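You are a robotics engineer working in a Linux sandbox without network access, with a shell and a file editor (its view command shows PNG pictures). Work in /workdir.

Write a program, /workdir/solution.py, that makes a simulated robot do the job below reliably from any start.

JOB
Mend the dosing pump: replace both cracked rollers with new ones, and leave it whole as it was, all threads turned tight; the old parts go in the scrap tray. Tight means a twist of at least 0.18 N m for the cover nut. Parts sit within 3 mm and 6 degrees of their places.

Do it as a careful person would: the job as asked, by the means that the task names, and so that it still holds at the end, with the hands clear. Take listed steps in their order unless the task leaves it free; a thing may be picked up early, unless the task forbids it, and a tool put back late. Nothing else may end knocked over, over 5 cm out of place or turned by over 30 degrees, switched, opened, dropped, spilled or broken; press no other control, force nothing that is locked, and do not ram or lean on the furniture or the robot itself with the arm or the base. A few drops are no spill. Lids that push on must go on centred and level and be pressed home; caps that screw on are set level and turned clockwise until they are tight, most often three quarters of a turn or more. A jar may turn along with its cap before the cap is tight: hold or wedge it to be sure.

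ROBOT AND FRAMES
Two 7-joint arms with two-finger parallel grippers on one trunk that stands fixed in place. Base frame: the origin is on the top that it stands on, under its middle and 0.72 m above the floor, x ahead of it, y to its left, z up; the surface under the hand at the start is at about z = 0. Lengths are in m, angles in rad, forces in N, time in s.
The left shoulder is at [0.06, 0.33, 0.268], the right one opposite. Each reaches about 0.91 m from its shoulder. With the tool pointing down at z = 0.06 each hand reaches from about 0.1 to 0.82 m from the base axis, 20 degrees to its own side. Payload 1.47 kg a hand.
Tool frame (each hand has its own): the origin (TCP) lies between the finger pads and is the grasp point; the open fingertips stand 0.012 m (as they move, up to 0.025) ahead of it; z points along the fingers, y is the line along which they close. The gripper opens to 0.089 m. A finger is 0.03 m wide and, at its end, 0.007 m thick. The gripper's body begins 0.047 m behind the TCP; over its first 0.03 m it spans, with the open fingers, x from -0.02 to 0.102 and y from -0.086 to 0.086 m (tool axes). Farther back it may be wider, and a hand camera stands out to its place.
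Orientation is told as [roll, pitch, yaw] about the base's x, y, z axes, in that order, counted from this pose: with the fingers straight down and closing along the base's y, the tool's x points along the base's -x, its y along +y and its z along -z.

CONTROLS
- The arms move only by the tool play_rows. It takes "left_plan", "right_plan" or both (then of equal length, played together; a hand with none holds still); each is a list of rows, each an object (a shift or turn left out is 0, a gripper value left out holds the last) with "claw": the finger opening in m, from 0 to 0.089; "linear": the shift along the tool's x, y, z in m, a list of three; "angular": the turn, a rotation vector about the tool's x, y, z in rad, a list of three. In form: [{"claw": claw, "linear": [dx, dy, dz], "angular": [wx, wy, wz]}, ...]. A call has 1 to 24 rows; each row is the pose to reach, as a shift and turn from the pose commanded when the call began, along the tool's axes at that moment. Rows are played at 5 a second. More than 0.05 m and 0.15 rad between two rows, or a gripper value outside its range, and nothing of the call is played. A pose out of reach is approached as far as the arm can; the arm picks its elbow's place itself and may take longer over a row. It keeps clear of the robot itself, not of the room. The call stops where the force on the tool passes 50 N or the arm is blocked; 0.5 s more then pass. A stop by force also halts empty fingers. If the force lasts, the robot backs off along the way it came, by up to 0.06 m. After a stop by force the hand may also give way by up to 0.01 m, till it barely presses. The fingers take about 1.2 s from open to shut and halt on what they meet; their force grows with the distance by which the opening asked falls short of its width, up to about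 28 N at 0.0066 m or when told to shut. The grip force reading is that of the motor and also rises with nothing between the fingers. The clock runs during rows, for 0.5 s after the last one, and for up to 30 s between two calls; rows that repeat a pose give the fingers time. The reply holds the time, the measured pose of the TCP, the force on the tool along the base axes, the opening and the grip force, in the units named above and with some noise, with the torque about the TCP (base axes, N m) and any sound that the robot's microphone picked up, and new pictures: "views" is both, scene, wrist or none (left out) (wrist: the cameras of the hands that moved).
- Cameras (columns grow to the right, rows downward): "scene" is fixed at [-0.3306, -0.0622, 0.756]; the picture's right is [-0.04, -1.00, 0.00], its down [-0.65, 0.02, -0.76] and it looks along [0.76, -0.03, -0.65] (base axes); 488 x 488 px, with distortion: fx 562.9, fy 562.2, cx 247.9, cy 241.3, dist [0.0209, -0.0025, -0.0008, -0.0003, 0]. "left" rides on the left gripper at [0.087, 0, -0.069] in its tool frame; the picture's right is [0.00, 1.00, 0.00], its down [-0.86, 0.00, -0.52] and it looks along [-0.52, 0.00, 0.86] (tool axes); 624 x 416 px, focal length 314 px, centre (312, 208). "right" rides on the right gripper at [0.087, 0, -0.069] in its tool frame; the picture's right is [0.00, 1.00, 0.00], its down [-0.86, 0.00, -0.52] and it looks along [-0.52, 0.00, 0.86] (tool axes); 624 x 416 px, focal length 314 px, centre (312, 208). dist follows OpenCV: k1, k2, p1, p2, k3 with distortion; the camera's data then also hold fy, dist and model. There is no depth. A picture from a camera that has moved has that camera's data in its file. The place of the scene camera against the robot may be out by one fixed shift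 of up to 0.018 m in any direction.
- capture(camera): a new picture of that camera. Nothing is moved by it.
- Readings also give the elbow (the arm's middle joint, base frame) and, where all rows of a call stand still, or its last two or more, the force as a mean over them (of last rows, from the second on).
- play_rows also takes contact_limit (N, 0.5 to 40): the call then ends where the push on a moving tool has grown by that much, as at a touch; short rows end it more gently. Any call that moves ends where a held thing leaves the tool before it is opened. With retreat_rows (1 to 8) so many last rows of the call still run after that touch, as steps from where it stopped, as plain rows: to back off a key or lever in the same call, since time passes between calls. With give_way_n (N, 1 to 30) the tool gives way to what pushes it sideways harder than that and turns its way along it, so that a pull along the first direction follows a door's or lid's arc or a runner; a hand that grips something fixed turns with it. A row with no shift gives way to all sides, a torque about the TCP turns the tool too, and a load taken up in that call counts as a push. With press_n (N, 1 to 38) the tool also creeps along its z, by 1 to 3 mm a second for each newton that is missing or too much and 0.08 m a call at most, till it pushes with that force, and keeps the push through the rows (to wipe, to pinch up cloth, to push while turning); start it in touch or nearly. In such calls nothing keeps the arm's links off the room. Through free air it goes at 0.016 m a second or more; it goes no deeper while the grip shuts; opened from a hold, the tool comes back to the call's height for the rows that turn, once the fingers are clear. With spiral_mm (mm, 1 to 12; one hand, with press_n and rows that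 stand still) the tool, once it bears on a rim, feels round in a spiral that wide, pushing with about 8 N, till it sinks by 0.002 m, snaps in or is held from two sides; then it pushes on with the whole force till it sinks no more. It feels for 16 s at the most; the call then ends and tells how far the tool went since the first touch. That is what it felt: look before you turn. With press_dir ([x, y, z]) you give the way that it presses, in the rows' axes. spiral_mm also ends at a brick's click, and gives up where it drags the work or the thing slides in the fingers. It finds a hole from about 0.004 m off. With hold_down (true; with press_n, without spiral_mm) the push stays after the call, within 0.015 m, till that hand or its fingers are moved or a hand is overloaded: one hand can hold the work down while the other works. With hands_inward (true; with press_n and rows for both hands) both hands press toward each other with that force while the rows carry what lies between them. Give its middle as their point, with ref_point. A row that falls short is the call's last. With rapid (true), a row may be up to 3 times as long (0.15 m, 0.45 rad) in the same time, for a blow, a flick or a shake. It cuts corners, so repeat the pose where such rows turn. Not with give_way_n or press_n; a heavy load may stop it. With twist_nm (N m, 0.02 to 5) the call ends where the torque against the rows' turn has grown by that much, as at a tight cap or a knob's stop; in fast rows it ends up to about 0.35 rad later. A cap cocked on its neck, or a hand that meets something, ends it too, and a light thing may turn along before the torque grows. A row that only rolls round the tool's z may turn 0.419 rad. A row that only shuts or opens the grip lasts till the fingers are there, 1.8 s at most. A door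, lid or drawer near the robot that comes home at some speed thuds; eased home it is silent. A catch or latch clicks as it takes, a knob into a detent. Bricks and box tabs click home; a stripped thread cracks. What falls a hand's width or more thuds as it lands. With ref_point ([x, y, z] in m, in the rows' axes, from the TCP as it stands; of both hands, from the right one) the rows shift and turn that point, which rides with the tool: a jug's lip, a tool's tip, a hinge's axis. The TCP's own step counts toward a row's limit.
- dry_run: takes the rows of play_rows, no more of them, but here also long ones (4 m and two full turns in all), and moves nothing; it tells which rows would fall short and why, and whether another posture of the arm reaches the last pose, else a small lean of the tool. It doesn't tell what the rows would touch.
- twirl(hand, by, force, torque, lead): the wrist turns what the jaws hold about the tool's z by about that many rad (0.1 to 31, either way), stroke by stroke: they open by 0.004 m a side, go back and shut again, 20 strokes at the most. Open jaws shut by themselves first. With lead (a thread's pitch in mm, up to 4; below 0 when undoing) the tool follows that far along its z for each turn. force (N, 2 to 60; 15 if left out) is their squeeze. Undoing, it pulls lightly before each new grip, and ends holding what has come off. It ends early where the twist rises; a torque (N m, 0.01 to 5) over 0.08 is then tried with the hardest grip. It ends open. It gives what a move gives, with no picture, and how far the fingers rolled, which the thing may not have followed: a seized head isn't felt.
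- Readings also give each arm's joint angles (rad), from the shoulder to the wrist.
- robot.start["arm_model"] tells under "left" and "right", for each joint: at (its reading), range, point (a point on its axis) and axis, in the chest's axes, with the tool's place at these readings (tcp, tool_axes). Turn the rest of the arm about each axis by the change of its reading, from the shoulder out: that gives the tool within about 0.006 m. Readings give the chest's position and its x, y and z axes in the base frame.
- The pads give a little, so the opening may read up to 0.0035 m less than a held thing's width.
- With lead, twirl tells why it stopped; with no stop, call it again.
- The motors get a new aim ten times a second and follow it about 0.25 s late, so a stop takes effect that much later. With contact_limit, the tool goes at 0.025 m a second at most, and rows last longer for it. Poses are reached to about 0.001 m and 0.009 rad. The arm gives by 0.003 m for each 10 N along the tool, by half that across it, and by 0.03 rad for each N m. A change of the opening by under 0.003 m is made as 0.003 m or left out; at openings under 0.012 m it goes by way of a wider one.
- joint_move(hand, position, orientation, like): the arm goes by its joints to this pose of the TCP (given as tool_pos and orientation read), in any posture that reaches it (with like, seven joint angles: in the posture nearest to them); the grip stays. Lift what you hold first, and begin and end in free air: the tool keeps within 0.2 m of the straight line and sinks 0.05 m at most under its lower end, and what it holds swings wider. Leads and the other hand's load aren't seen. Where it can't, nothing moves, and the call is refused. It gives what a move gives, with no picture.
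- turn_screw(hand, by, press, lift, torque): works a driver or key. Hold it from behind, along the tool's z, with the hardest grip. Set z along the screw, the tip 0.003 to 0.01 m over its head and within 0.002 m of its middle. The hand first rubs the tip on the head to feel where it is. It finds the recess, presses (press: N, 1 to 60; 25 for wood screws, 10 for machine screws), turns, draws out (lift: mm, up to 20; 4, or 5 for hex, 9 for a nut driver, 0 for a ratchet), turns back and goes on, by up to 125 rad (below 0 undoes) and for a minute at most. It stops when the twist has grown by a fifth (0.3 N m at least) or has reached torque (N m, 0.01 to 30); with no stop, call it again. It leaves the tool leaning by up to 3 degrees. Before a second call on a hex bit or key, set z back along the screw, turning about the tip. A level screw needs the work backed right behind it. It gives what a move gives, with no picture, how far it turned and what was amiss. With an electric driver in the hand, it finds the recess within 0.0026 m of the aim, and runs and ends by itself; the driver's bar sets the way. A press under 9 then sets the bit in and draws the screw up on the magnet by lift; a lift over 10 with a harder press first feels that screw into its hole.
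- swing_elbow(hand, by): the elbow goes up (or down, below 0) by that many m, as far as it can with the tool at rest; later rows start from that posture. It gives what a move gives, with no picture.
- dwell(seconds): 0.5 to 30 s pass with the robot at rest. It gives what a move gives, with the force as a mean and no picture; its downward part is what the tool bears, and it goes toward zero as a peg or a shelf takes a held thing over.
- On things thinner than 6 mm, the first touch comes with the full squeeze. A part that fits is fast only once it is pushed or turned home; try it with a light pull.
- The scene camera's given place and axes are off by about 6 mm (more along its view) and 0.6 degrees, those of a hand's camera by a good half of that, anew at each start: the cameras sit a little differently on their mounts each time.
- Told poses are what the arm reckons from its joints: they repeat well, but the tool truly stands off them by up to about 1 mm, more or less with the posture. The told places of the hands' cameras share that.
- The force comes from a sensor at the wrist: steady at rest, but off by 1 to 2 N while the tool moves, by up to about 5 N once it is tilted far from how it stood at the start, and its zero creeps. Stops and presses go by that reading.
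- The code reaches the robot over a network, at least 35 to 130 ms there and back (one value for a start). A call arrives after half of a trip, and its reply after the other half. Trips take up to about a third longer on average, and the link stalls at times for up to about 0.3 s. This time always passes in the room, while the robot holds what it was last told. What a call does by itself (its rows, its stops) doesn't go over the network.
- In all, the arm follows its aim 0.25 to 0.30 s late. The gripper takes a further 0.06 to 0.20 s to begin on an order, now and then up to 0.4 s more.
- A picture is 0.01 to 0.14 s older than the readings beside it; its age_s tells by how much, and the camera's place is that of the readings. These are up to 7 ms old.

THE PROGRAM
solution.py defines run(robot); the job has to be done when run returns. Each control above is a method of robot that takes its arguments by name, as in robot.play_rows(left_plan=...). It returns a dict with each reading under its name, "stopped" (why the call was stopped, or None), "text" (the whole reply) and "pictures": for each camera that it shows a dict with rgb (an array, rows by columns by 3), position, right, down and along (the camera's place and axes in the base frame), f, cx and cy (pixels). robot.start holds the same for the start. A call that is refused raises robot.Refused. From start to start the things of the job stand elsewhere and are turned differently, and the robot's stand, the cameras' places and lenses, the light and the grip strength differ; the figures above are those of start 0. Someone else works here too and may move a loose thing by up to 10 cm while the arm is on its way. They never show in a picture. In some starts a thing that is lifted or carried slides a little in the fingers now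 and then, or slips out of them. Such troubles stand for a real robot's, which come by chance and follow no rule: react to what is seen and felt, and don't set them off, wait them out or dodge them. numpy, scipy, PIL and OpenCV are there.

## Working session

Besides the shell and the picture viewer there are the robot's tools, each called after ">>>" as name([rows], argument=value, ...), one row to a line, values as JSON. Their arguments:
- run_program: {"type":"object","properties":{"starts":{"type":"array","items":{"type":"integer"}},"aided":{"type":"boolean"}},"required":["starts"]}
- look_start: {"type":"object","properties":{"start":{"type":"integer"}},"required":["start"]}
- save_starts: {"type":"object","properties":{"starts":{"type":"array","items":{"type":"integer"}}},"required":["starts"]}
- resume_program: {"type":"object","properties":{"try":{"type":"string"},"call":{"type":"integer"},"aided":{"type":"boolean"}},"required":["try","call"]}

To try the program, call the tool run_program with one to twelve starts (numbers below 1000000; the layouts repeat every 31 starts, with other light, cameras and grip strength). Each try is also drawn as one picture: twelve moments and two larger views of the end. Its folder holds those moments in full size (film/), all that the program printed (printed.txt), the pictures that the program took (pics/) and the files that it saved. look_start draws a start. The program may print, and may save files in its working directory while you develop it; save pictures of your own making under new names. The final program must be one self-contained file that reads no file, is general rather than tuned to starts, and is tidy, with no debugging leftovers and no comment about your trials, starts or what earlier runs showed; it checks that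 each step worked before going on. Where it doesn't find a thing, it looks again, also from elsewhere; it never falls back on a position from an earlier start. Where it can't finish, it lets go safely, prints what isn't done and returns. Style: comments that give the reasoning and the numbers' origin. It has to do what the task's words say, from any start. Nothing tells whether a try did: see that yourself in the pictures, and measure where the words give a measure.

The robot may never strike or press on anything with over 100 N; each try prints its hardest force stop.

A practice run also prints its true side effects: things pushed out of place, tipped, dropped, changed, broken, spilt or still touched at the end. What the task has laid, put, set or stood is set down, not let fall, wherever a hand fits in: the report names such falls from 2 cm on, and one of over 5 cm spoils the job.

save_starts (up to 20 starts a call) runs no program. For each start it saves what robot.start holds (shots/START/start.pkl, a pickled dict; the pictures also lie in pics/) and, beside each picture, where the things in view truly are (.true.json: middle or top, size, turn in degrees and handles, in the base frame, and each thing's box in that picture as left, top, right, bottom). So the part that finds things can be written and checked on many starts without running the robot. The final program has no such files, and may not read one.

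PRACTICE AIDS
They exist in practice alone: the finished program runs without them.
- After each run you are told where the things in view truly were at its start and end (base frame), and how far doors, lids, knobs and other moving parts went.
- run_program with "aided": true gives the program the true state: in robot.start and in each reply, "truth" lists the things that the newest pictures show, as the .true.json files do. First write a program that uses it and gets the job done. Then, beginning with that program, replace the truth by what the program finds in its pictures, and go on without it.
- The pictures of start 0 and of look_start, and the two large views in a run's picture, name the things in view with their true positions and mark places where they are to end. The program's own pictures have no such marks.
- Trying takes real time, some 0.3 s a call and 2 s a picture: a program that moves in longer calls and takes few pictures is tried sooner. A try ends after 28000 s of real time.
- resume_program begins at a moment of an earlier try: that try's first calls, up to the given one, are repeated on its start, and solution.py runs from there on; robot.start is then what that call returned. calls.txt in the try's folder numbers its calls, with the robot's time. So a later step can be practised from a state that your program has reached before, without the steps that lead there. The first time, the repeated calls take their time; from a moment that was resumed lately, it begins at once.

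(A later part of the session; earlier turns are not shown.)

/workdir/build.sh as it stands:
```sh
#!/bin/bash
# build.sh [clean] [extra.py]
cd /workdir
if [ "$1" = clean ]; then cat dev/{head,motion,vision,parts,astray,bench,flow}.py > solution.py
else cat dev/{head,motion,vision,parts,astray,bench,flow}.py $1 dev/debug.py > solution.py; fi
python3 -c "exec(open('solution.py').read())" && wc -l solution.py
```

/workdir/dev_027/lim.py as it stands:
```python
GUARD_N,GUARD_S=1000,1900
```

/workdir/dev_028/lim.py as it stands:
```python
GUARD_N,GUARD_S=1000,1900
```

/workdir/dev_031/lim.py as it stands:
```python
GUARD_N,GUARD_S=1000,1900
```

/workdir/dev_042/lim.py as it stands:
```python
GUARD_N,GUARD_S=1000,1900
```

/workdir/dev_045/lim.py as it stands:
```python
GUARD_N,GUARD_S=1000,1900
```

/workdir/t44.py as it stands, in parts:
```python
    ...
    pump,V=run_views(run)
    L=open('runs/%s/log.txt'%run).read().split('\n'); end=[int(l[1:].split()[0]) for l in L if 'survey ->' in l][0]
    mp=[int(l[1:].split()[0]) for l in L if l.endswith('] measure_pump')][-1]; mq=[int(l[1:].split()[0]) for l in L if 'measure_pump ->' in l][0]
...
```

```bash
cd /workdir && cat dev/vision.py
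```

```text
# ---------------------------------------------------------------- pictures

def turned(yaw):
    c, s = np.cos(yaw), np.sin(yaw)
    return np.array([[c, -s, 0], [s, c, 0], [0, 0, 1.0]])


def circle(radius, z, n=36):
    a = np.arange(n) * 2 * np.pi / n
    return np.column_stack([radius * np.cos(a), radius * np.sin(a), np.full(n, z)])


def cylinder(radius, height, bevel=0.001):
    """Rim points of an upright cylinder whose top centre is the origin."""
    return np.vstack([circle(radius - bevel, 0), circle(radius, -bevel), circle(radius, -height)])


def block(half_x, half_y, height, bevel=0.001):
    """Corner points of a block whose top centre is the origin."""
    signs = [(1, 1), (1, -1), (-1, -1), (-1, 1)]
    layers = [(bevel, bevel, 0.0)] + [(a, b, z) for z in (-bevel, -height) for a, b in ((bevel, 0), (0, bevel))]
    return np.array([[sx * (half_x - a), sy * (half_y - b), z] for a, b, z in layers for sx, sy in signs])


def skin(sections, count=6, rounding=0.0):
    """Rings of points, 7 mm apart, round a body whose cross-sections are (z, x from, x to, y from, y to)."""
    sections = np.array(sorted(sections), float)
    levels = np.union1d(np.arange(sections[0, 0], sections[-1, 0], 0.007).round(4), sections[:, 0])
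    x0, x1, y0, y1 = (np.interp(levels, sections[:, 0], sections[:, k])[:, None] for k in range(1, 5))
    ring = np.array([(a, b) for a in np.linspace(-1, 1, count) for b in np.linspace(-1, 1, count) if 1 in (abs(a), abs(b))])
    a, b = (ring * (1 - rounding + rounding / np.linalg.norm(ring, axis=1, keepdims=True)) + 1).T / 2
    return np.dstack([x0 + a * (x1 - x0), y0 + b * (y1 - y0), levels[:, None] + 0 * a])


def disc(radius):
    return cv2.getStructuringElement(cv2.MORPH_ELLIPSE, (2 * radius + 1,) * 2)


def blurred(image, sigma):
    return cv2.GaussianBlur(image, (0, 0), sigma)


def ring_values(image, radius):
    """For each pixel the image's twelve values on a ring round it, least first."""
    return np.sort([np.roll(image, tuple(np.round(p[:2]).astype(int)), (0, 1)) for p in circle(radius, 0, 12)], axis=0)


def peaks(image, least):
    """The pixels (column, row) of an image's peaks, highest first."""
    found = (image > least) & (image == cv2.dilate(image, np.ones((15, 15), np.uint8)))
    return np.argwhere(found)[np.argsort(-image[found]), ::-1]


# Edges are sought in differences of channels: blur moves no edge in these.
TINTS = {"dark": (-1 / 3, -1 / 3, -1 / 3), "white": (1 / 3, 1 / 3, 1 / 3), "red": (1, -0.5, -0.5),
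         "green": (-0.25, 1, -0.25), "blue": (-0.5, -0.5, 1), "brown": (0, 1, -1)}


def weights(tint):
    """The channels' weights for how much of a colour a pixel has or, for "not green" and the like, lacks."""
    return np.array(TINTS[tint.split()[-1]]) * (-1 if tint.startswith("not ") else 1)


def white_balance(picture):
    """Channel gains that take the cast out: what is bright here (bench, card, robot) is grey or white."""
    rgb = np.asarray(picture["rgb"], np.float32)[::4, ::4, :3].reshape(-1, 3)
    rgb = rgb[rgb.max(1) < 250] + 1
    bright = rgb[rgb.min(1) > np.percentile(rgb.min(1), 55)]
    return (1 / np.median(bright / bright.mean(1, keepdims=True), axis=0)).astype(np.float32)


class View:
    """A picture of the hand's camera. `mount` (shift and turn, camera axes) corrects the told camera pose."""

    def __init__(self, picture, gains, mount, fingers=()):
        self.rgb = np.asarray(picture["rgb"], np.float32)[..., :3] * gains
        self.soft, self.light = blurred(self.rgb, 0.7), self.rgb.mean(2)
        self.told_place = np.array(picture["position"], float)
        self.told_axes = Rot.from_matrix(np.column_stack([picture[k] for k in ("right", "down", "along")])).as_matrix()
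        self.focal = float(picture["f"])
        self.centre = np.array([picture["cx"], picture["cy"]], float)
        self.set_mount(mount)
        self.open = ~self.covered(fingers, 4)

    def set_mount(self, mount):
        self.place = self.told_place + self.told_axes @ mount[:3]
        self.axes = self.told_axes @ Rot.from_rotvec(mount[3:]).as_matrix()

    def project(self, points):
        local = (np.asarray(points, float) - self.place) @ self.axes
        return local[..., :2] / np.maximum(local[..., 2:], 0.01) * self.focal + self.centre

    def on_plane(self, pixel, z):
        """Where the rays through these pixels meet the level plane at height z."""
        flat = (np.asarray(pixel, float) - self.centre) / self.focal
        ray = np.concatenate([flat, np.ones_like(flat[..., :1])], -1) @ self.axes.T
        return self.place + ray * (z - self.place[2]) / np.minimum(ray[..., 2:], -1e-3)

    def inside(self, pixel, border=2):
        rows, columns = self.rgb.shape[:2]
        return ((pixel >= border) & (pixel <= np.array([columns, rows]) - 1 - border)).all(-1)

    def covered(self, bodies, margin):
        """The mask of the pixels that these convex bodies (arrays of points) cover."""
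        mask = np.zeros(self.rgb.shape[:2], np.uint8)
        for points in bodies:
            hull = cv2.convexHull(self.project(points).round().astype(np.int32))
            cv2.fillConvexPoly(mask, hull, 1)
            cv2.polylines(mask, [hull], True, 1, 2 * margin + 1)
        return mask > 0

    def sample(self, image, pixel):
        """The image's values at pixels given as an array of (rows, columns, 2); 0 outside of it."""
        return cv2.remap(np.asarray(image, np.float32), np.clip(pixel, -1e4, 1e4).astype(np.float32), None, cv2.INTER_LINEAR)

    def at_points(self, image, points):
        return self.sample(image, self.project(np.reshape(points, (1, -1, 3))))[0]

    def in_sight(self, point):
        """Whether a point lies in the picture and not behind a finger."""
        return self.at_points(self.open, point)[0] > 0.5

    def background(self, image):
        """The median of a channel over a quarter of the picture's width round each pixel, without the fingers."""
        filled = np.clip(np.where(self.open, image, np.median(image[self.open])), 0, 255).astype(np.uint8)
        small = cv2.resize(filled, None, fx=0.125, fy=0.125, interpolation=cv2.INTER_AREA)
        return cv2.resize(cv2.medianBlur(small, 21), image.shape[::-1]).astype(np.float32)

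    def mask(self, colour):
        """The pixels of a colour, by ratios of channels, so that the exposure does not matter.

        Blue to green is 2 on the handle and 1.2 on the mat; red to green is 3.4 on cap and tray
        and 1.6 on an old roller; a nut has half the blue of the mat or bench round it.
        """
        r, g, b = np.moveaxis(blurred(self.rgb, 0.8) + 3, -1, 0)
        if colour in ("dark", "black"):
            grey = np.maximum(np.abs(b - r), np.abs(g - r)) < 0.15 * b + 6
            return grey & (b < (0.8 if colour == "dark" else 0.5) * self.background(b))
        return {"blue": (b > 1.6 * g) & (b > 2.2 * r),
                "red": (r > 2 * g) & (r > 2 * b),
                "green": (g > 1.5 * r) & (g > 1.25 * b),
                "brown": (r > 1.25 * g) & (r < 2.4 * g) & (g > 1.2 * b),
                "mat": (b > 1.22 * r) & (b < 2.2 * r) & (b > 1.08 * g) & (g > r),
                "white": (b < 1.2 * r) & (r < 1.2 * b) & (g < 1.15 * r) & (r < 1.15 * g)}[colour]

    def bare_bench(self):
        """The pixels of the bare mat, those that look like the bare top, and those that surely are: they border on the mat.

        Shadows change by under 3 % a pixel, edges by more. A white card is half again as bright as the top.
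        """
        light = blurred(self.light, 1.3) + 10
        smooth = self.open & (cv2.dilate(np.hypot(*np.gradient(np.log(light))), disc(1)) < 0.03)
        mat = cv2.morphologyEx((self.mask("mat") & smooth).astype(np.uint8), cv2.MORPH_OPEN, disc(3)) > 0
        grey = self.mask("white") & smooth & (light < 255)
        border = grey & (cv2.dilate(mat.astype(np.uint8), disc(14)) > 0)
        if not border.any():
            return mat, grey, border
        grey &= light < 1.25 * np.median(light[border])
        labels = cv2.connectedComponents(grey.astype(np.uint8), connectivity=4)[1]
        touch = np.bincount(labels[border & grey], minlength=labels.max() + 1)
        return mat, grey, grey & (touch[labels] > 30)

    def blobs(self, mask, least):
        """Pixel lists (column, row) of the mask's connected patches, largest first."""
        _, labels, stats, _ = cv2.connectedComponentsWithStats((mask & self.open).astype(np.uint8))
        order = [k for k in 1 + np.argsort(-stats[1:, 4]) if stats[k, 4] >= least]
        return [np.argwhere(labels == k)[:, ::-1].astype(float) for k in order[:25]]


OUTLINE_POINTS = 80


def outline_edges(view, shape, place, axes, tint, reach):
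    """Looks for the edge of a convex shape up to `reach` pixels from where it should be; with no tint, for any change.

    Returns the outline's points (in the shape's frame), the pixels found for them, the outward
    normals, and how many of the outline's points were in sight.
    """
    pixel = view.project(place + shape @ axes.T)
    hull = cv2.convexHull(pixel.astype(np.float32), returnPoints=False)[:, 0]
    corners = pixel[hull]
    sides = np.roll(corners, -1, 0) - corners
    lengths = np.linalg.norm(sides, axis=1) + 1e-9
    ends = np.cumsum(lengths)
    along = (np.arange(OUTLINE_POINTS) + 0.5) * ends[-1] / OUTLINE_POINTS
    side = np.searchsorted(ends, along)
    share = ((along - ends[side] + lengths[side]) / lengths[side])[:, None]
    points = shape[hull[side]] * (1 - share) + shape[np.roll(hull, -1)[side]] * share
    normals = sides[side][:, ::-1] * [1, -1] / lengths[side, None]
    start = view.project(place + points @ axes.T)
    normals *= np.sign(((start - corners.mean(0)) * normals).sum(1))[:, None]
    steps = np.arange(-reach - 1.5, reach + 1.51, 0.5)
    profile = view.sample(view.soft, start[:, None] + steps[None, :, None] * normals[:, None])
    fall = profile[:, :-4] - profile[:, 4:]
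    fall = fall @ weights(tint) if tint else np.linalg.norm(fall, axis=2) / np.sqrt(3)
    steps = steps[2:-2]
    # Of two edges on a line the nearer one wins unless the other is far stronger.
    best = np.clip(np.argmax(fall * np.exp(-0.5 * (steps / reach) ** 2), axis=1), 1, len(steps) - 2)
    a, b, c = (fall[np.arange(len(best)), best + k] for k in (-1, 0, 1))
    offset = steps[best] + 0.5 * np.clip(0.5 * (a - c) / np.minimum(a - 2 * b + c, -1e-3), -1, 1)
    in_sight = view.inside(start, reach + 2) & (view.sample(view.open, start[None])[0] > 0.5)
    good = in_sight & (b > max(4.0, 0.2 * np.percentile(b, 70)))
    return points[good], (start + offset[:, None] * normals)[good], normals[good], in_sight.sum()


def edge_misses(view, edges, place, axes):
    points, pixel, normals, _ = edges
    return ((view.project(place + points @ axes.T) - pixel) * normals).sum(1)
```

```bash
cd /workdir && ./build.sh dev/lim.py
```

```text
2213 solution.py
```

>>> run_program(starts=[326,327,328,329,330,331,332,333,334,335,336,337], aided=true)

```text
start 326: the program ran to its end; ended at 919 s after 501 calls; force stops 0; side effects: none; picture: runs/049_start326/film.png
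truly, at the start (base frame, m): pump tube middle [0.361, -0.276, 0.063], turned -45.0 degrees; roller middle [0.227, -0.293, 0.012], turned 173.0 degrees; roller middle [0.293, -0.161, 0.015], turned 130.0 degrees; rotor bar middle [0.369, -0.267, 0.082], turned -45.0 degrees; pump cover middle [0.362, -0.274, 0.088], turned -45.0 degrees; rotor cap middle [0.369, -0.267, 0.094], turned -45.0 degrees; cover nut middle [0.318, -0.231, 0.118], turned -45.0 degrees; cover nut middle [0.406, -0.318, 0.118], turned -45.0 degrees; cracked roller middle [0.355, -0.253, 0.065], turned -45.0 degrees; cracked roller middle [0.384, -0.282, 0.065], turned -45.0 degrees; scrap top [0.163, -0.05, 0.007], turned 101.0 degrees; leaflet middle [0.425, 0.031, 0.133], turned -44.0 degrees; scrap screen middle [0.629, -0.42, 0.017], turned 46.0 degrees; scrap tray middle [0.163, -0.05, 0.018], turned 101.0 degrees
truly, at the end (base frame, m): pump tube middle [0.361, -0.276, 0.063], turned -45.0 degrees; roller middle [0.384, -0.282, 0.065], turned -122.0 degrees; roller middle [0.354, -0.253, 0.065], turned 126.0 degrees; rotor bar middle [0.369, -0.267, 0.082], turned -45.0 degrees; pump cover middle [0.362, -0.274, 0.088], turned -45.0 degrees; rotor cap middle [0.369, -0.267, 0.094], turned -54.0 degrees; cover nut middle [0.318, -0.231, 0.118], turned 5.0 degrees; cover nut middle [0.406, -0.318, 0.118], turned 87.0 degrees; cracked roller middle [0.163, -0.052, 0.019], turned 30.0 degrees; cracked roller middle [0.207, -0.043, 0.019], turned 0.0 degrees; scrap top [0.163, -0.05, 0.007], turned 101.0 degrees; scrap screen middle [0.629, -0.42, 0.017], turned 46.0 degrees; leaflet middle [0.425, 0.031, 0.133], turned -44.0 degrees
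The pump is mended.
calls 501 dry 71 robot 919 s wall 596 s elbow (0.3899, 'right', 239)

start 327: the program ran to its end; ended at 728 s after 408 calls; force stops 0; side effects: none; picture: runs/049_start327/film.png
truly, at the start (base frame, m): pump tube middle [0.26, -0.15, 0.063], turned -90.0 degrees; roller middle [0.352, -0.272, 0.015], turned -70.0 degrees; roller middle [0.37, -0.125, 0.015], turned 80.0 degrees; rotor bar middle [0.272, -0.15, 0.082], turned -90.0 degrees; pump cover middle [0.262, -0.15, 0.088], turned -90.0 degrees; rotor cap middle [0.272, -0.15, 0.094], turned -90.0 degrees; cover nut middle [0.262, -0.088, 0.118], turned -90.0 degrees; cover nut middle [0.262, -0.212, 0.118], turned -90.0 degrees; cracked roller middle [0.272, -0.171, 0.065], turned -90.0 degrees; scrap top [0.255, 0.24, 0.007], turned -90.0 degrees; scrap screen middle [0.348, -0.442, 0.017], turned 1.0 degrees; leaflet middle [0.589, -0.038, 0.133], turned -81.0 degrees
truly, at the end (base frame, m): pump tube middle [0.26, -0.15, 0.063], turned -90.0 degrees; roller middle [0.272, -0.13, 0.065], turned -119.0 degrees; roller middle [0.272, -0.17, 0.065], turned -11.0 degrees; rotor bar middle [0.272, -0.15, 0.082], turned -90.0 degrees; pump cover middle [0.262, -0.151, 0.088], turned -90.0 degrees; rotor cap middle [0.272, -0.15, 0.094], turned -90.0 degrees; cover nut middle [0.262, -0.088, 0.118], turned 175.0 degrees; cover nut middle [0.262, -0.212, 0.118], turned -9.0 degrees; cracked roller middle [0.277, 0.24, 0.019], turned -30.0 degrees; cracked roller middle [0.276, 0.209, 0.019], turned -90.0 degrees; scrap top [0.255, 0.24, 0.007], turned -90.0 degrees; scrap screen middle [0.348, -0.442, 0.017], turned 1.0 degrees; scrap screen middle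 [0.35, -0.603, 0.017], turned -1.0 degrees; leaflet middle [0.589, -0.038, 0.133], turned -81.0 degrees; rinse arm middle [0.257, -0.565, 0.014], turned -90.0 degrees; wash arm middle [0.193, -0.56, 0.016], turned -90.0 degrees
The pump is mended.
calls 408 dry 46 robot 728 s wall 470 s elbow (0.398, 'left', 180)

start 328: the program ran to its end; ended at 717 s after 412 calls; force stops 0; side effects: none; picture: runs/049_start328/film.png
truly, at the start (base frame, m): pump tube middle [0.26, -0.15, 0.063], turned -90.0 degrees; roller middle [0.312, -0.269, 0.015], turned -169.0 degrees; roller middle [0.167, -0.261, 0.015], turned 47.0 degrees; rotor bar middle [0.272, -0.15, 0.082], turned -90.0 degrees; pump cover middle [0.262, -0.15, 0.088], turned -90.0 degrees; rotor cap middle [0.272, -0.15, 0.094], turned -90.0 degrees; cover nut middle [0.262, -0.088, 0.118], turned -90.0 degrees; cover nut middle [0.262, -0.212, 0.118], turned -90.0 degrees; cracked roller middle [0.272, -0.129, 0.065], turned -90.0 degrees; scrap top [0.255, 0.24, 0.007], turned -90.0 degrees; leaflet middle [0.559, 0.033, 0.133], turned -82.0 degrees; scrap screen middle [0.348, -0.442, 0.017], turned 1.0 degrees; scrap screen middle [0.35, -0.603, 0.017], turned -1.0 degrees
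truly, at the end (base frame, m): pump tube middle [0.26, -0.15, 0.063], turned -90.0 degrees; roller middle [0.272, -0.17, 0.065], turned 31.0 degrees; roller middle [0.272, -0.129, 0.065], turned -74.0 degrees; rotor bar middle [0.272, -0.15, 0.082], turned -90.0 degrees; pump cover middle [0.262, -0.15, 0.088], turned -91.0 degrees; rotor cap middle [0.272, -0.15, 0.094], turned 128.0 degrees; cover nut middle [0.262, -0.088, 0.118], turned 107.0 degrees; cover nut middle [0.262, -0.212, 0.118], turned -11.0 degrees; cracked roller middle [0.237, 0.277, 0.019], turned -29.0 degrees; cracked roller middle [0.277, 0.209, 0.019], turned -89.0 degrees; scrap top [0.255, 0.24, 0.007], turned -90.0 degrees; scrap screen middle [0.348, -0.442, 0.017], turned 1.0 degrees; scrap screen middle [0.35, -0.603, 0.017], turned -1.0 degrees; rinse arm middle [0.257, -0.565, 0.014], turned -90.0 degrees; leaflet middle [0.559, 0.033, 0.133], turned -82.0 degrees; wash arm middle [0.193, -0.56, 0.016], turned -90.0 degrees
The pump is mended.
calls 412 dry 50 robot 717 s wall 476 s elbow (0.4119, 'left', 187)

start 329: the program ran to its end; ended at 693 s after 396 calls; force stops 0; side effects: none; picture: runs/049_start329/film.png
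truly, at the start (base frame, m): pump tube middle [0.26, -0.15, 0.063], turned -90.0 degrees; roller middle [0.12, -0.227, 0.012], turned -90.0 degrees; roller middle [0.377, -0.114, 0.015], turned 139.0 degrees; rotor bar middle [0.272, -0.15, 0.082], turned -90.0 degrees; pump cover middle [0.262, -0.15, 0.088], turned -90.0 degrees; rotor cap middle [0.272, -0.15, 0.094], turned -90.0 degrees; cover nut middle [0.262, -0.088, 0.118], turned -90.0 degrees; cover nut middle [0.262, -0.212, 0.118], turned -90.0 degrees; cracked roller middle [0.272, -0.129, 0.065], turned -90.0 degrees; cracked roller middle [0.272, -0.171, 0.065], turned -90.0 degrees; scrap top [0.255, 0.24, 0.007], turned -90.0 degrees; leaflet middle [0.575, -0.048, 0.133], turned -74.0 degrees; scrap screen middle [0.348, -0.442, 0.017], turned 1.0 degrees; scrap tray middle [0.255, 0.24, 0.018], turned -90.0 degrees
truly, at the end (base frame, m): pump tube middle [0.26, -0.15, 0.063], turned -90.0 degrees; roller middle [0.272, -0.129, 0.065], turned 1.0 degrees; roller middle [0.272, -0.171, 0.065], turned 41.0 degrees; rotor bar middle [0.272, -0.15, 0.082], turned -90.0 degrees; pump cover middle [0.262, -0.15, 0.088], turned -90.0 degrees; rotor cap middle [0.272, -0.15, 0.094], turned -90.0 degrees; cover nut middle [0.262, -0.088, 0.118], turned 103.0 degrees; cover nut middle [0.262, -0.212, 0.118], turned -9.0 degrees; cracked roller middle [0.274, 0.241, 0.019], turned -30.0 degrees; cracked roller middle [0.276, 0.211, 0.019], turned -90.0 degrees; scrap top [0.255, 0.24, 0.007], turned -90.0 degrees; scrap screen middle [0.348, -0.442, 0.017], turned 1.0 degrees; leaflet middle [0.575, -0.048, 0.133], turned -74.0 degrees; scrap screen middle [0.35, -0.603, 0.017], turned -1.0 degrees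; rinse arm middle [0.257, -0.565, 0.014], turned -90.0 degrees; wash arm middle [0.193, -0.56, 0.016], turned -90.0 degrees
The pump is mended.
calls 396 dry 46 robot 693 s wall 449 s elbow (0.412, 'left', 133)

start 330: the program ran to its end; ended at 686 s after 393 calls; force stops 0; side effects: none; picture: runs/049_start330/film.png
truly, at the start (base frame, m): pump tube middle [0.21, -0.15, 0.063], turned -90.0 degrees; roller middle [0.312, -0.09, 0.015], turned 164.0 degrees; roller middle [0.131, -0.028, 0.015], turned -176.0 degrees; rotor bar middle [0.222, -0.15, 0.082], turned -90.0 degrees; pump cover middle [0.212, -0.15, 0.088], turned -90.0 degrees; rotor cap middle [0.222, -0.15, 0.094], turned -90.0 degrees; cover nut middle [0.212, -0.088, 0.118], turned -90.0 degrees; cover nut middle [0.212, -0.212, 0.118], turned -90.0 degrees; cracked roller middle [0.222, -0.129, 0.065], turned -90.0 degrees; scrap top [0.171, 0.168, 0.007], turned -161.0 degrees; leaflet middle [0.532, -0.06, 0.133], turned -100.0 degrees; scrap screen middle [0.298, -0.442, 0.017], turned 1.0 degrees; scrap screen middle [0.3, -0.603, 0.017], turned -1.0 degrees
truly, at the end (base frame, m): pump tube middle [0.21, -0.15, 0.063], turned -90.0 degrees; roller middle [0.222, -0.13, 0.065], turned 74.0 degrees; roller middle [0.222, -0.17, 0.065], turned 165.0 degrees; rotor bar middle [0.221, -0.15, 0.082], turned -90.0 degrees; pump cover middle [0.212, -0.151, 0.088], turned -90.0 degrees; rotor cap middle [0.222, -0.15, 0.094], turned -90.0 degrees; cover nut middle [0.212, -0.088, 0.118], turned 167.0 degrees; cover nut middle [0.212, -0.212, 0.118], turned 122.0 degrees; cracked roller middle [0.176, 0.146, 0.019], turned -60.0 degrees; scrap screen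 middle [0.298, -0.442, 0.017], turned 1.0 degrees; leaflet middle [0.532, -0.06, 0.133], turned -100.0 degrees; scrap screen middle [0.3, -0.603, 0.017], turned -1.0 degrees; rinse arm middle [0.207, -0.565, 0.014], turned -90.0 degrees
The pump is mended.
calls 393 dry 44 robot 686 s wall 433 s elbow (0.453, 'left', 71)

start 331: the program ran to its end; ended at 894 s after 619 calls; force stops 0; side effects: none; picture: runs/049_start331/film.png
truly, at the start (base frame, m): pump tube middle [0.16, -0.15, 0.063], turned -90.0 degrees; roller middle [0.076, -0.254, 0.015], turned -103.0 degrees; roller middle [0.19, 0.07, 0.015], turned -36.0 degrees; rotor bar middle [0.172, -0.15, 0.082], turned -90.0 degrees; pump cover middle [0.162, -0.15, 0.088], turned -90.0 degrees; rotor cap middle [0.172, -0.15, 0.094], turned -90.0 degrees; cover nut middle [0.162, -0.088, 0.118], turned -90.0 degrees; cracked roller middle [0.172, -0.129, 0.065], turned -90.0 degrees; leaflet middle [0.495, -0.02, 0.133], turned -100.0 degrees; scrap screen middle [0.248, -0.442, 0.017], turned 1.0 degrees; scrap screen middle [0.25, -0.603, 0.017], turned -1.0 degrees
truly, at the end (base frame, m): pump tube middle [0.16, -0.15, 0.063], turned -90.0 degrees; roller middle [0.172, -0.17, 0.065], turned -43.0 degrees; roller middle [0.172, -0.13, 0.065], turned -55.0 degrees; rotor bar middle [0.172, -0.15, 0.082], turned -89.0 degrees; pump cover middle [0.162, -0.15, 0.088], turned -90.0 degrees; rotor cap middle [0.172, -0.15, 0.094], turned -100.0 degrees; cover nut middle [0.162, -0.088, 0.118], turned 176.0 degrees; cover nut middle [0.162, -0.212, 0.118], turned -92.0 degrees; cracked roller middle [0.152, 0.15, 0.019], turned -120.0 degrees; cracked roller middle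 [0.183, 0.172, 0.019], turned 0.0 degrees; scrap top [0.142, 0.184, 0.007], turned 72.0 degrees; scrap screen middle [0.248, -0.442, 0.017], turned 1.0 degrees; scrap screen middle [0.25, -0.603, 0.017], turned -1.0 degrees; leaflet middle [0.495, -0.02, 0.133], turned -100.0 degrees
The pump is mended.
calls 619 dry 195 robot 894 s wall 698 s elbow (0.448, 'left', 135)

start 332: the program ran to its end; ended at 670 s after 387 calls; force stops 0; side effects: none; picture: runs/049_start332/film.png
truly, at the start (base frame, m): pump tube middle [0.26, -0.25, 0.063], turned -90.0 degrees; roller middle [0.252, -0.06, 0.015], turned 170.0 degrees; roller middle [0.346, -0.094, 0.015], turned 133.0 degrees; rotor bar middle [0.272, -0.25, 0.082], turned -90.0 degrees; pump cover middle [0.262, -0.25, 0.088], turned -90.0 degrees; rotor cap middle [0.272, -0.25, 0.094], turned -90.0 degrees; cover nut middle [0.262, -0.188, 0.118], turned -90.0 degrees; cover nut middle [0.262, -0.312, 0.118], turned -90.0 degrees; cracked roller middle [0.272, -0.229, 0.065], turned -90.0 degrees; scrap top [0.144, 0.07, 0.006], turned -91.0 degrees; scrap screen middle [0.348, -0.542, 0.017], turned 1.0 degrees; scrap screen middle [0.35, -0.703, 0.017], turned -1.0 degrees; rinse arm middle [0.257, -0.665, 0.014], turned -90.0 degrees; leaflet middle [0.558, -0.125, 0.133], turned -100.0 degrees; wash arm middle [0.193, -0.66, 0.016], turned -90.0 degrees; scrap tray middle [0.144, 0.07, 0.017], turned -91.0 degrees
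truly, at the end (base frame, m): pump tube middle [0.261, -0.25, 0.063], turned -90.0 degrees; roller middle [0.272, -0.229, 0.065], turned -168.0 degrees; roller middle [0.272, -0.27, 0.065], turned 52.0 degrees; rotor bar middle [0.272, -0.25, 0.082], turned -90.0 degrees; pump cover middle [0.263, -0.25, 0.088], turned -90.0 degrees; rotor cap middle [0.272, -0.25, 0.094], turned -110.0 degrees; cover nut middle [0.262, -0.188, 0.118], turned 114.0 degrees; cover nut middle [0.262, -0.312, 0.118], turned -179.0 degrees; cracked roller middle [0.142, 0.069, 0.018], turned -90.0 degrees; cracked roller middle [0.143, 0.04, 0.018], turned -106.0 degrees; scrap top [0.144, 0.07, 0.006], turned -91.0 degrees; scrap screen middle [0.348, -0.542, 0.017], turned 1.0 degrees; leaflet middle [0.558, -0.125, 0.133], turned -100.0 degrees; scrap screen middle [0.35, -0.703, 0.017], turned -1.0 degrees; rinse arm middle [0.257, -0.665, 0.014], turned -90.0 degrees; wash arm middle [0.193, -0.66, 0.016], turned -90.0 degrees
The pump is mended.
calls 387 dry 44 robot 670 s wall 428 s elbow (0.406, 'left', 73)

start 333: the program ran to its end; ended at 795 s after 439 calls; force stops 0; side effects: none; picture: runs/049_start333/film.png
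truly, at the start (base frame, m): pump tube middle [0.361, -0.276, 0.063], turned -45.0 degrees; roller middle [0.26, -0.365, 0.012], turned 103.0 degrees; roller middle [0.22, -0.208, 0.015], turned -17.0 degrees; rotor bar middle [0.369, -0.267, 0.082], turned -45.0 degrees; pump cover middle [0.362, -0.274, 0.088], turned -45.0 degrees; rotor cap middle [0.369, -0.267, 0.094], turned -45.0 degrees; cover nut middle [0.318, -0.231, 0.118], turned -45.0 degrees; cover nut middle [0.406, -0.318, 0.118], turned -45.0 degrees; cracked roller middle [0.355, -0.253, 0.065], turned -45.0 degrees; cracked roller middle [0.384, -0.282, 0.065], turned -45.0 degrees; scrap top [0.297, -0.102, 0.007], turned 29.0 degrees; leaflet middle [0.509, 0.0, 0.133], turned -45.0 degrees; scrap tray middle [0.297, -0.102, 0.018], turned 29.0 degrees; wash arm middle [0.603, -0.613, 0.016], turned -45.0 degrees; scrap screen middle [0.629, -0.42, 0.017], turned 46.0 degrees; rinse arm middle [0.652, -0.571, 0.014], turned -45.0 degrees
truly, at the end (base frame, m): pump tube middle [0.361, -0.276, 0.063], turned -45.0 degrees; roller middle [0.384, -0.282, 0.065], turned 108.0 degrees; roller middle [0.355, -0.253, 0.065], turned -123.0 degrees; rotor bar middle [0.369, -0.268, 0.082], turned -44.0 degrees; pump cover middle [0.362, -0.274, 0.088], turned -45.0 degrees; rotor cap middle [0.369, -0.267, 0.094], turned -52.0 degrees; cover nut middle [0.318, -0.231, 0.118], turned -2.0 degrees; cover nut middle [0.406, -0.318, 0.118], turned 77.0 degrees; cracked roller middle [0.296, -0.101, 0.019], turned 0.0 degrees; cracked roller middle [0.271, -0.116, 0.019], turned 30.0 degrees; scrap top [0.297, -0.102, 0.007], turned 29.0 degrees; scrap screen middle [0.629, -0.42, 0.017], turned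 46.0 degrees; scrap tray middle [0.297, -0.102, 0.018], turned 29.0 degrees; leaflet middle [0.509, 0.0, 0.133], turned -45.0 degrees
The pump is mended.
calls 439 dry 52 robot 795 s wall 521 s elbow (0.45, 'right', 39)

start 334: the program ran to its end; ended at 678 s after 397 calls; force stops 0; side effects: none; picture: runs/049_start334/film.png
truly, at the start (base frame, m): pump tube middle [0.26, -0.15, 0.063], turned -90.0 degrees; roller middle [0.146, 0.014, 0.012], turned -93.0 degrees; roller middle [0.092, -0.183, 0.012], turned 39.0 degrees; rotor bar middle [0.272, -0.15, 0.082], turned -90.0 degrees; pump cover middle [0.262, -0.15, 0.088], turned -90.0 degrees; rotor cap middle [0.272, -0.15, 0.094], turned -90.0 degrees; cover nut middle [0.262, -0.088, 0.118], turned -90.0 degrees; cover nut middle [0.262, -0.212, 0.118], turned -90.0 degrees; cracked roller middle [0.272, -0.129, 0.065], turned -90.0 degrees; scrap top [0.255, 0.24, 0.007], turned -90.0 degrees; scrap screen middle [0.348, -0.442, 0.017], turned 1.0 degrees; scrap screen middle [0.35, -0.603, 0.017], turned -1.0 degrees; rinse arm middle [0.257, -0.565, 0.014], turned -90.0 degrees; leaflet middle [0.59, 0.048, 0.133], turned -91.0 degrees; wash arm middle [0.193, -0.56, 0.016], turned -90.0 degrees
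truly, at the end (base frame, m): pump tube middle [0.26, -0.15, 0.063], turned -90.0 degrees; roller middle [0.272, -0.129, 0.065], turned -164.0 degrees; roller middle [0.272, -0.171, 0.065], turned 9.0 degrees; rotor bar middle [0.272, -0.15, 0.082], turned -90.0 degrees; pump cover middle [0.263, -0.15, 0.088], turned -90.0 degrees; rotor cap middle [0.272, -0.15, 0.094], turned 127.0 degrees; cover nut middle [0.262, -0.088, 0.118], turned 84.0 degrees; cover nut middle [0.262, -0.212, 0.118], turned -10.0 degrees; cracked roller middle [0.274, 0.241, 0.019], turned -29.0 degrees; cracked roller middle [0.275, 0.21, 0.019], turned -91.0 degrees; scrap top [0.255, 0.24, 0.007], turned -90.0 degrees; scrap screen middle [0.348, -0.442, 0.017], turned 1.0 degrees; scrap screen middle [0.35, -0.603, 0.017], turned -1.0 degrees; rinse arm middle [0.257, -0.565, 0.014], turned -90.0 degrees; wash arm middle [0.193, -0.56, 0.016], turned -90.0 degrees
The pump is mended.
calls 397 dry 44 robot 678 s wall 433 s elbow (0.4338, 'left', 72)

start 335: the program ran to its end; ended at 710 s after 397 calls; force stops 0; side effects: none; picture: runs/049_start335/film.png
truly, at the start (base frame, m): pump tube middle [0.26, -0.15, 0.063], turned -90.0 degrees; roller middle [0.192, 0.077, 0.015], turned 105.0 degrees; roller middle [0.111, 0.112, 0.012], turned 18.0 degrees; rotor bar middle [0.272, -0.15, 0.082], turned -90.0 degrees; pump cover middle [0.262, -0.15, 0.088], turned -90.0 degrees; rotor cap middle [0.272, -0.15, 0.094], turned -90.0 degrees; cover nut middle [0.262, -0.088, 0.118], turned -90.0 degrees; cover nut middle [0.262, -0.212, 0.118], turned -90.0 degrees; scrap top [0.255, 0.24, 0.007], turned -90.0 degrees; leaflet middle [0.579, 0.007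, 0.133], turned -79.0 degrees; scrap screen middle [0.348, -0.442, 0.017], turned 1.0 degrees; scrap tray middle [0.255, 0.24, 0.018], turned -90.0 degrees; rinse arm middle [0.257, -0.565, 0.014], turned -90.0 degrees
truly, at the end (base frame, m): pump tube middle [0.26, -0.15, 0.063], turned -90.0 degrees; roller middle [0.272, -0.129, 0.065], turned 45.0 degrees; roller middle [0.272, -0.171, 0.065], turned 8.0 degrees; rotor bar middle [0.272, -0.15, 0.082], turned -90.0 degrees; pump cover middle [0.262, -0.15, 0.088], turned -90.0 degrees; rotor cap middle [0.272, -0.15, 0.094], turned -90.0 degrees; cover nut middle [0.262, -0.088, 0.118], turned -129.0 degrees; cover nut middle [0.262, -0.212, 0.118], turned 102.0 degrees; cracked roller middle [0.275, 0.243, 0.019], turned -29.0 degrees; cracked roller middle [0.276, 0.213, 0.019], turned -90.0 degrees; scrap top [0.255, 0.24, 0.007], turned -90.0 degrees; scrap screen middle [0.348, -0.442, 0.017], turned 1.0 degrees; scrap screen middle [0.35, -0.603, 0.017], turned -1.0 degrees; rinse arm middle [0.257, -0.565, 0.014], turned -90.0 degrees; leaflet middle [0.579, 0.007, 0.133], turned -79.0 degrees; wash arm middle [0.193, -0.56, 0.016], turned -90.0 degrees
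The pump is mended.
calls 397 dry 46 robot 710 s wall 447 s elbow (0.411, 'left', 227)

start 336: the program ran to its end; ended at 741 s after 432 calls; force stops 0; side effects: none; picture: runs/049_start336/film.png
truly, at the start (base frame, m): pump tube middle [0.26, -0.15, 0.063], turned -90.0 degrees; roller middle [0.156, 0.103, 0.013], turned 169.0 degrees; roller middle [0.226, -0.003, 0.015], turned -15.0 degrees; rotor bar middle [0.272, -0.15, 0.082], turned -90.0 degrees; pump cover middle [0.262, -0.15, 0.088], turned -90.0 degrees; rotor cap middle [0.272, -0.15, 0.094], turned -90.0 degrees; cover nut middle [0.262, -0.088, 0.118], turned -90.0 degrees; cover nut middle [0.262, -0.212, 0.118], turned -90.0 degrees; cracked roller middle [0.272, -0.129, 0.065], turned -90.0 degrees; cracked roller middle [0.272, -0.171, 0.065], turned -90.0 degrees; scrap top [0.255, 0.24, 0.007], turned -90.0 degrees; leaflet middle [0.592, -0.051, 0.133], turned -101.0 degrees; scrap screen middle [0.348, -0.442, 0.017], turned 1.0 degrees; scrap tray middle [0.255, 0.24, 0.018], turned -90.0 degrees; rinse arm middle [0.257, -0.565, 0.014], turned -90.0 degrees; scrap screen middle [0.35, -0.603, 0.017], turned -1.0 degrees
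truly, at the end (base frame, m): pump tube middle [0.26, -0.15, 0.063], turned -90.0 degrees; roller middle [0.272, -0.17, 0.065], turned 77.0 degrees; roller middle [0.272, -0.13, 0.065], turned -15.0 degrees; rotor bar middle [0.272, -0.15, 0.082], turned -90.0 degrees; pump cover middle [0.262, -0.151, 0.088], turned -90.0 degrees; rotor cap middle [0.272, -0.15, 0.094], turned -97.0 degrees; cover nut middle [0.262, -0.088, 0.118], turned -130.0 degrees; cover nut middle [0.262, -0.212, 0.118], turned 80.0 degrees; cracked roller middle [0.276, 0.239, 0.019], turned -30.0 degrees; cracked roller middle [0.276, 0.21, 0.019], turned -90.0 degrees; scrap top [0.255, 0.24, 0.007], turned -90.0 degrees; scrap screen middle [0.348, -0.442, 0.017], turned 1.0 degrees; scrap screen middle [0.35, -0.603, 0.017], turned -1.0 degrees; leaflet middle [0.592, -0.051, 0.133], turned -101.0 degrees; rinse arm middle [0.257, -0.565, 0.014], turned -90.0 degrees; wash arm middle [0.193, -0.56, 0.016], turned -90.0 degrees
Trying again: the cover slipped out of the fingers
The pump is mended.
calls 432 dry 52 robot 741 s wall 485 s elbow (0.4441, 'left', 242)

start 337: the program ran to its end; ended at 697 s after 383 calls; force stops 0; side effects: none; picture: runs/049_start337/film.png
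truly, at the start (base frame, m): pump tube middle [0.26, -0.15, 0.063], turned -90.0 degrees; roller middle [0.182, 0.07, 0.015], turned 119.0 degrees; roller middle [0.115, 0.125, 0.012], turned 123.0 degrees; rotor bar middle [0.272, -0.15, 0.082], turned -90.0 degrees; pump cover middle [0.262, -0.15, 0.088], turned -90.0 degrees; rotor cap middle [0.272, -0.15, 0.094], turned -90.0 degrees; cover nut middle [0.262, -0.088, 0.118], turned -90.0 degrees; cover nut middle [0.262, -0.212, 0.118], turned -90.0 degrees; cracked roller middle [0.272, -0.171, 0.065], turned -90.0 degrees; scrap top [0.255, 0.24, 0.007], turned -90.0 degrees; leaflet middle [0.55, 0.055, 0.133], turned -90.0 degrees; scrap tray middle [0.255, 0.24, 0.018], turned -90.0 degrees; scrap screen middle [0.348, -0.442, 0.017], turned 1.0 degrees
truly, at the end (base frame, m): pump tube middle [0.26, -0.15, 0.063], turned -90.0 degrees; roller middle [0.272, -0.129, 0.065], turned 40.0 degrees; roller middle [0.272, -0.17, 0.065], turned 113.0 degrees; rotor bar middle [0.272, -0.15, 0.082], turned -90.0 degrees; pump cover middle [0.263, -0.15, 0.088], turned -90.0 degrees; rotor cap middle [0.272, -0.15, 0.094], turned 57.0 degrees; cover nut middle [0.262, -0.088, 0.118], turned -90.0 degrees; cover nut middle [0.262, -0.212, 0.118], turned 73.0 degrees; cracked roller middle [0.277, 0.241, 0.019], turned -30.0 degrees; cracked roller middle [0.277, 0.211, 0.019], turned -89.0 degrees; scrap top [0.255, 0.24, 0.007], turned -90.0 degrees; scrap screen middle [0.348, -0.442, 0.017], turned 1.0 degrees; scrap screen middle [0.35, -0.603, 0.017], turned -1.0 degrees; rinse arm middle [0.257, -0.565, 0.014], turned -90.0 degrees; wash arm middle [0.193, -0.56, 0.016], turned -90.0 degrees; leaflet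 middle [0.55, 0.055, 0.133], turned -90.0 degrees
The pump is mended.
calls 383 dry 44 robot 696 s wall 427 s elbow (0.443, 'left', 224)
```

```bash
cd /workdir && ls runs | tail -3 && wc -l solution.py && cp -r dev dev_049 && for f in runs/0*/log.txt; do awk -v f=$f '/\] search cover/{s=1} /examine ->/{ if (s==1) {match($0,/tilt [0-9]+ dyaw/); print f, substr($0,RSTART,RLENGTH-5), $0; s=0} } /FAIL.*cover slipped/{armed=1}' $f; done | awk '{print $1,$2,$3,$9,$10,$11}' | sed 's/runs\///; s/\/log.txt//' | uniq | awk '{k=$1" "$3; if(!(k in s)){s[k]=1; print}}'; grep -c "FAIL.*cover slipped" runs/0*/log.txt | awk -F: '{n+=$2} END{print n}'
```

```text
049_start335
049_start336
049_start337
2213 solution.py
031_start261 tilt 0 [263.0, -149.0, 114.0],
044_start218 tilt 0 [160.0, -101.0, 122.0],
044_start303 tilt 0 [217.0, 104.0, 69.0],
044_start304 tilt 8 [266.0, -151.0, 131.0],
044_start306 tilt 7 [265.0, -149.0, 128.0],
045_start310 tilt 0 [81.0, -160.0, 65.0],
045_start311 tilt 4 [159.0, -98.0, 129.0],
045_start312 tilt 0 [263.0, -150.0, 115.0],
048_start256 tilt 180 [334.0, 475.0, 6.0],
048_start311 tilt 0 [162.0, -99.0, 117.0],
048_start312 tilt 0 [262.0, -150.0, 114.0],
048_start323 tilt 11 [270.0, -148.0, 131.0],
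048_start323 tilt 167 [508.0, -203.0, 5.0],
049_start336 tilt 0 [268.0, 89.0, 67.0],
21
```

```bash
cd /workdir; ls; cat build.sh; wc -l dev/*.py; cat dev/lim.py
```

```text
build.sh
cand.npy
dev
dev_016
dev_017
dev_023
dev_027
dev_028
dev_031
dev_042
dev_045
dev_049
dset.py
e_1.py
e_2.py
e_3.py
ed.py
geo.py
lay.py
lg.sh
mont.py
o1.txt
o2.txt
o_0.txt
o_1.txt
o_2.txt
o_3.txt
o_4.txt
o_5.txt
p1.py
p2.py
p3.py
p4.py
p46.py
p5.py
pics
pm.py
pv.py
runs
shots
show.py
solution.py
start0
t1.py
t2.py
t20.py
t21.py
t22.py
t23.py
t24.out
t24.py
t25.py
t26.py
t27.py
t28.py
t29.py
t3.py
t30.py
t31.py
t32.py
t33.py
t34.py
t35.py
t36.py
t37.py
t38.py
t39.py
t4.py
t40.py
t41.py
t42.py
t43.py
t44.py
t45.py
t46.py
t5.py
t6.py
t_cal.py
t_col.py
t_find.py
t_hand.py
t_lib.py
t_pump.py
tab.py
v
#!/bin/bash
# build.sh [clean] [extra.py]
cd /workdir
if [ "$1" = clean ]; then cat dev/{head,motion,vision,parts,astray,bench,flow}.py > solution.py
else cat dev/{head,motion,vision,parts,astray,bench,flow}.py $1 dev/debug.py > solution.py; fi
python3 -c "exec(open('solution.py').read())" && wc -l solution.py
   120 dev/astray.py
   208 dev/bench.py
    38 dev/data.py
   138 dev/debug.py
     2 dev/drop.py
     2 dev/drop2.py
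    16 dev/e1.py
    23 dev/e10.py
    22 dev/e11.py
    12 dev/e12.py
    16 dev/e13.py
    11 dev/e14.py
     8 dev/e15.py
    27 dev/e2.py
    46 dev/e3.py
    31 dev/e4.py
    19 dev/e5.py
    21 dev/e6.py
    13 dev/e7.py
    23 dev/e8.py
    27 dev/e9.py
  1135 dev/flow.py
    25 dev/guard.py
    15 dev/head.py
    58 dev/lib0.py
     1 dev/lim.py
   264 dev/motion.py
   122 dev/parts.py
   210 dev/vision.py
  2653 total
GUARD_N,GUARD_S=1000,1900
```

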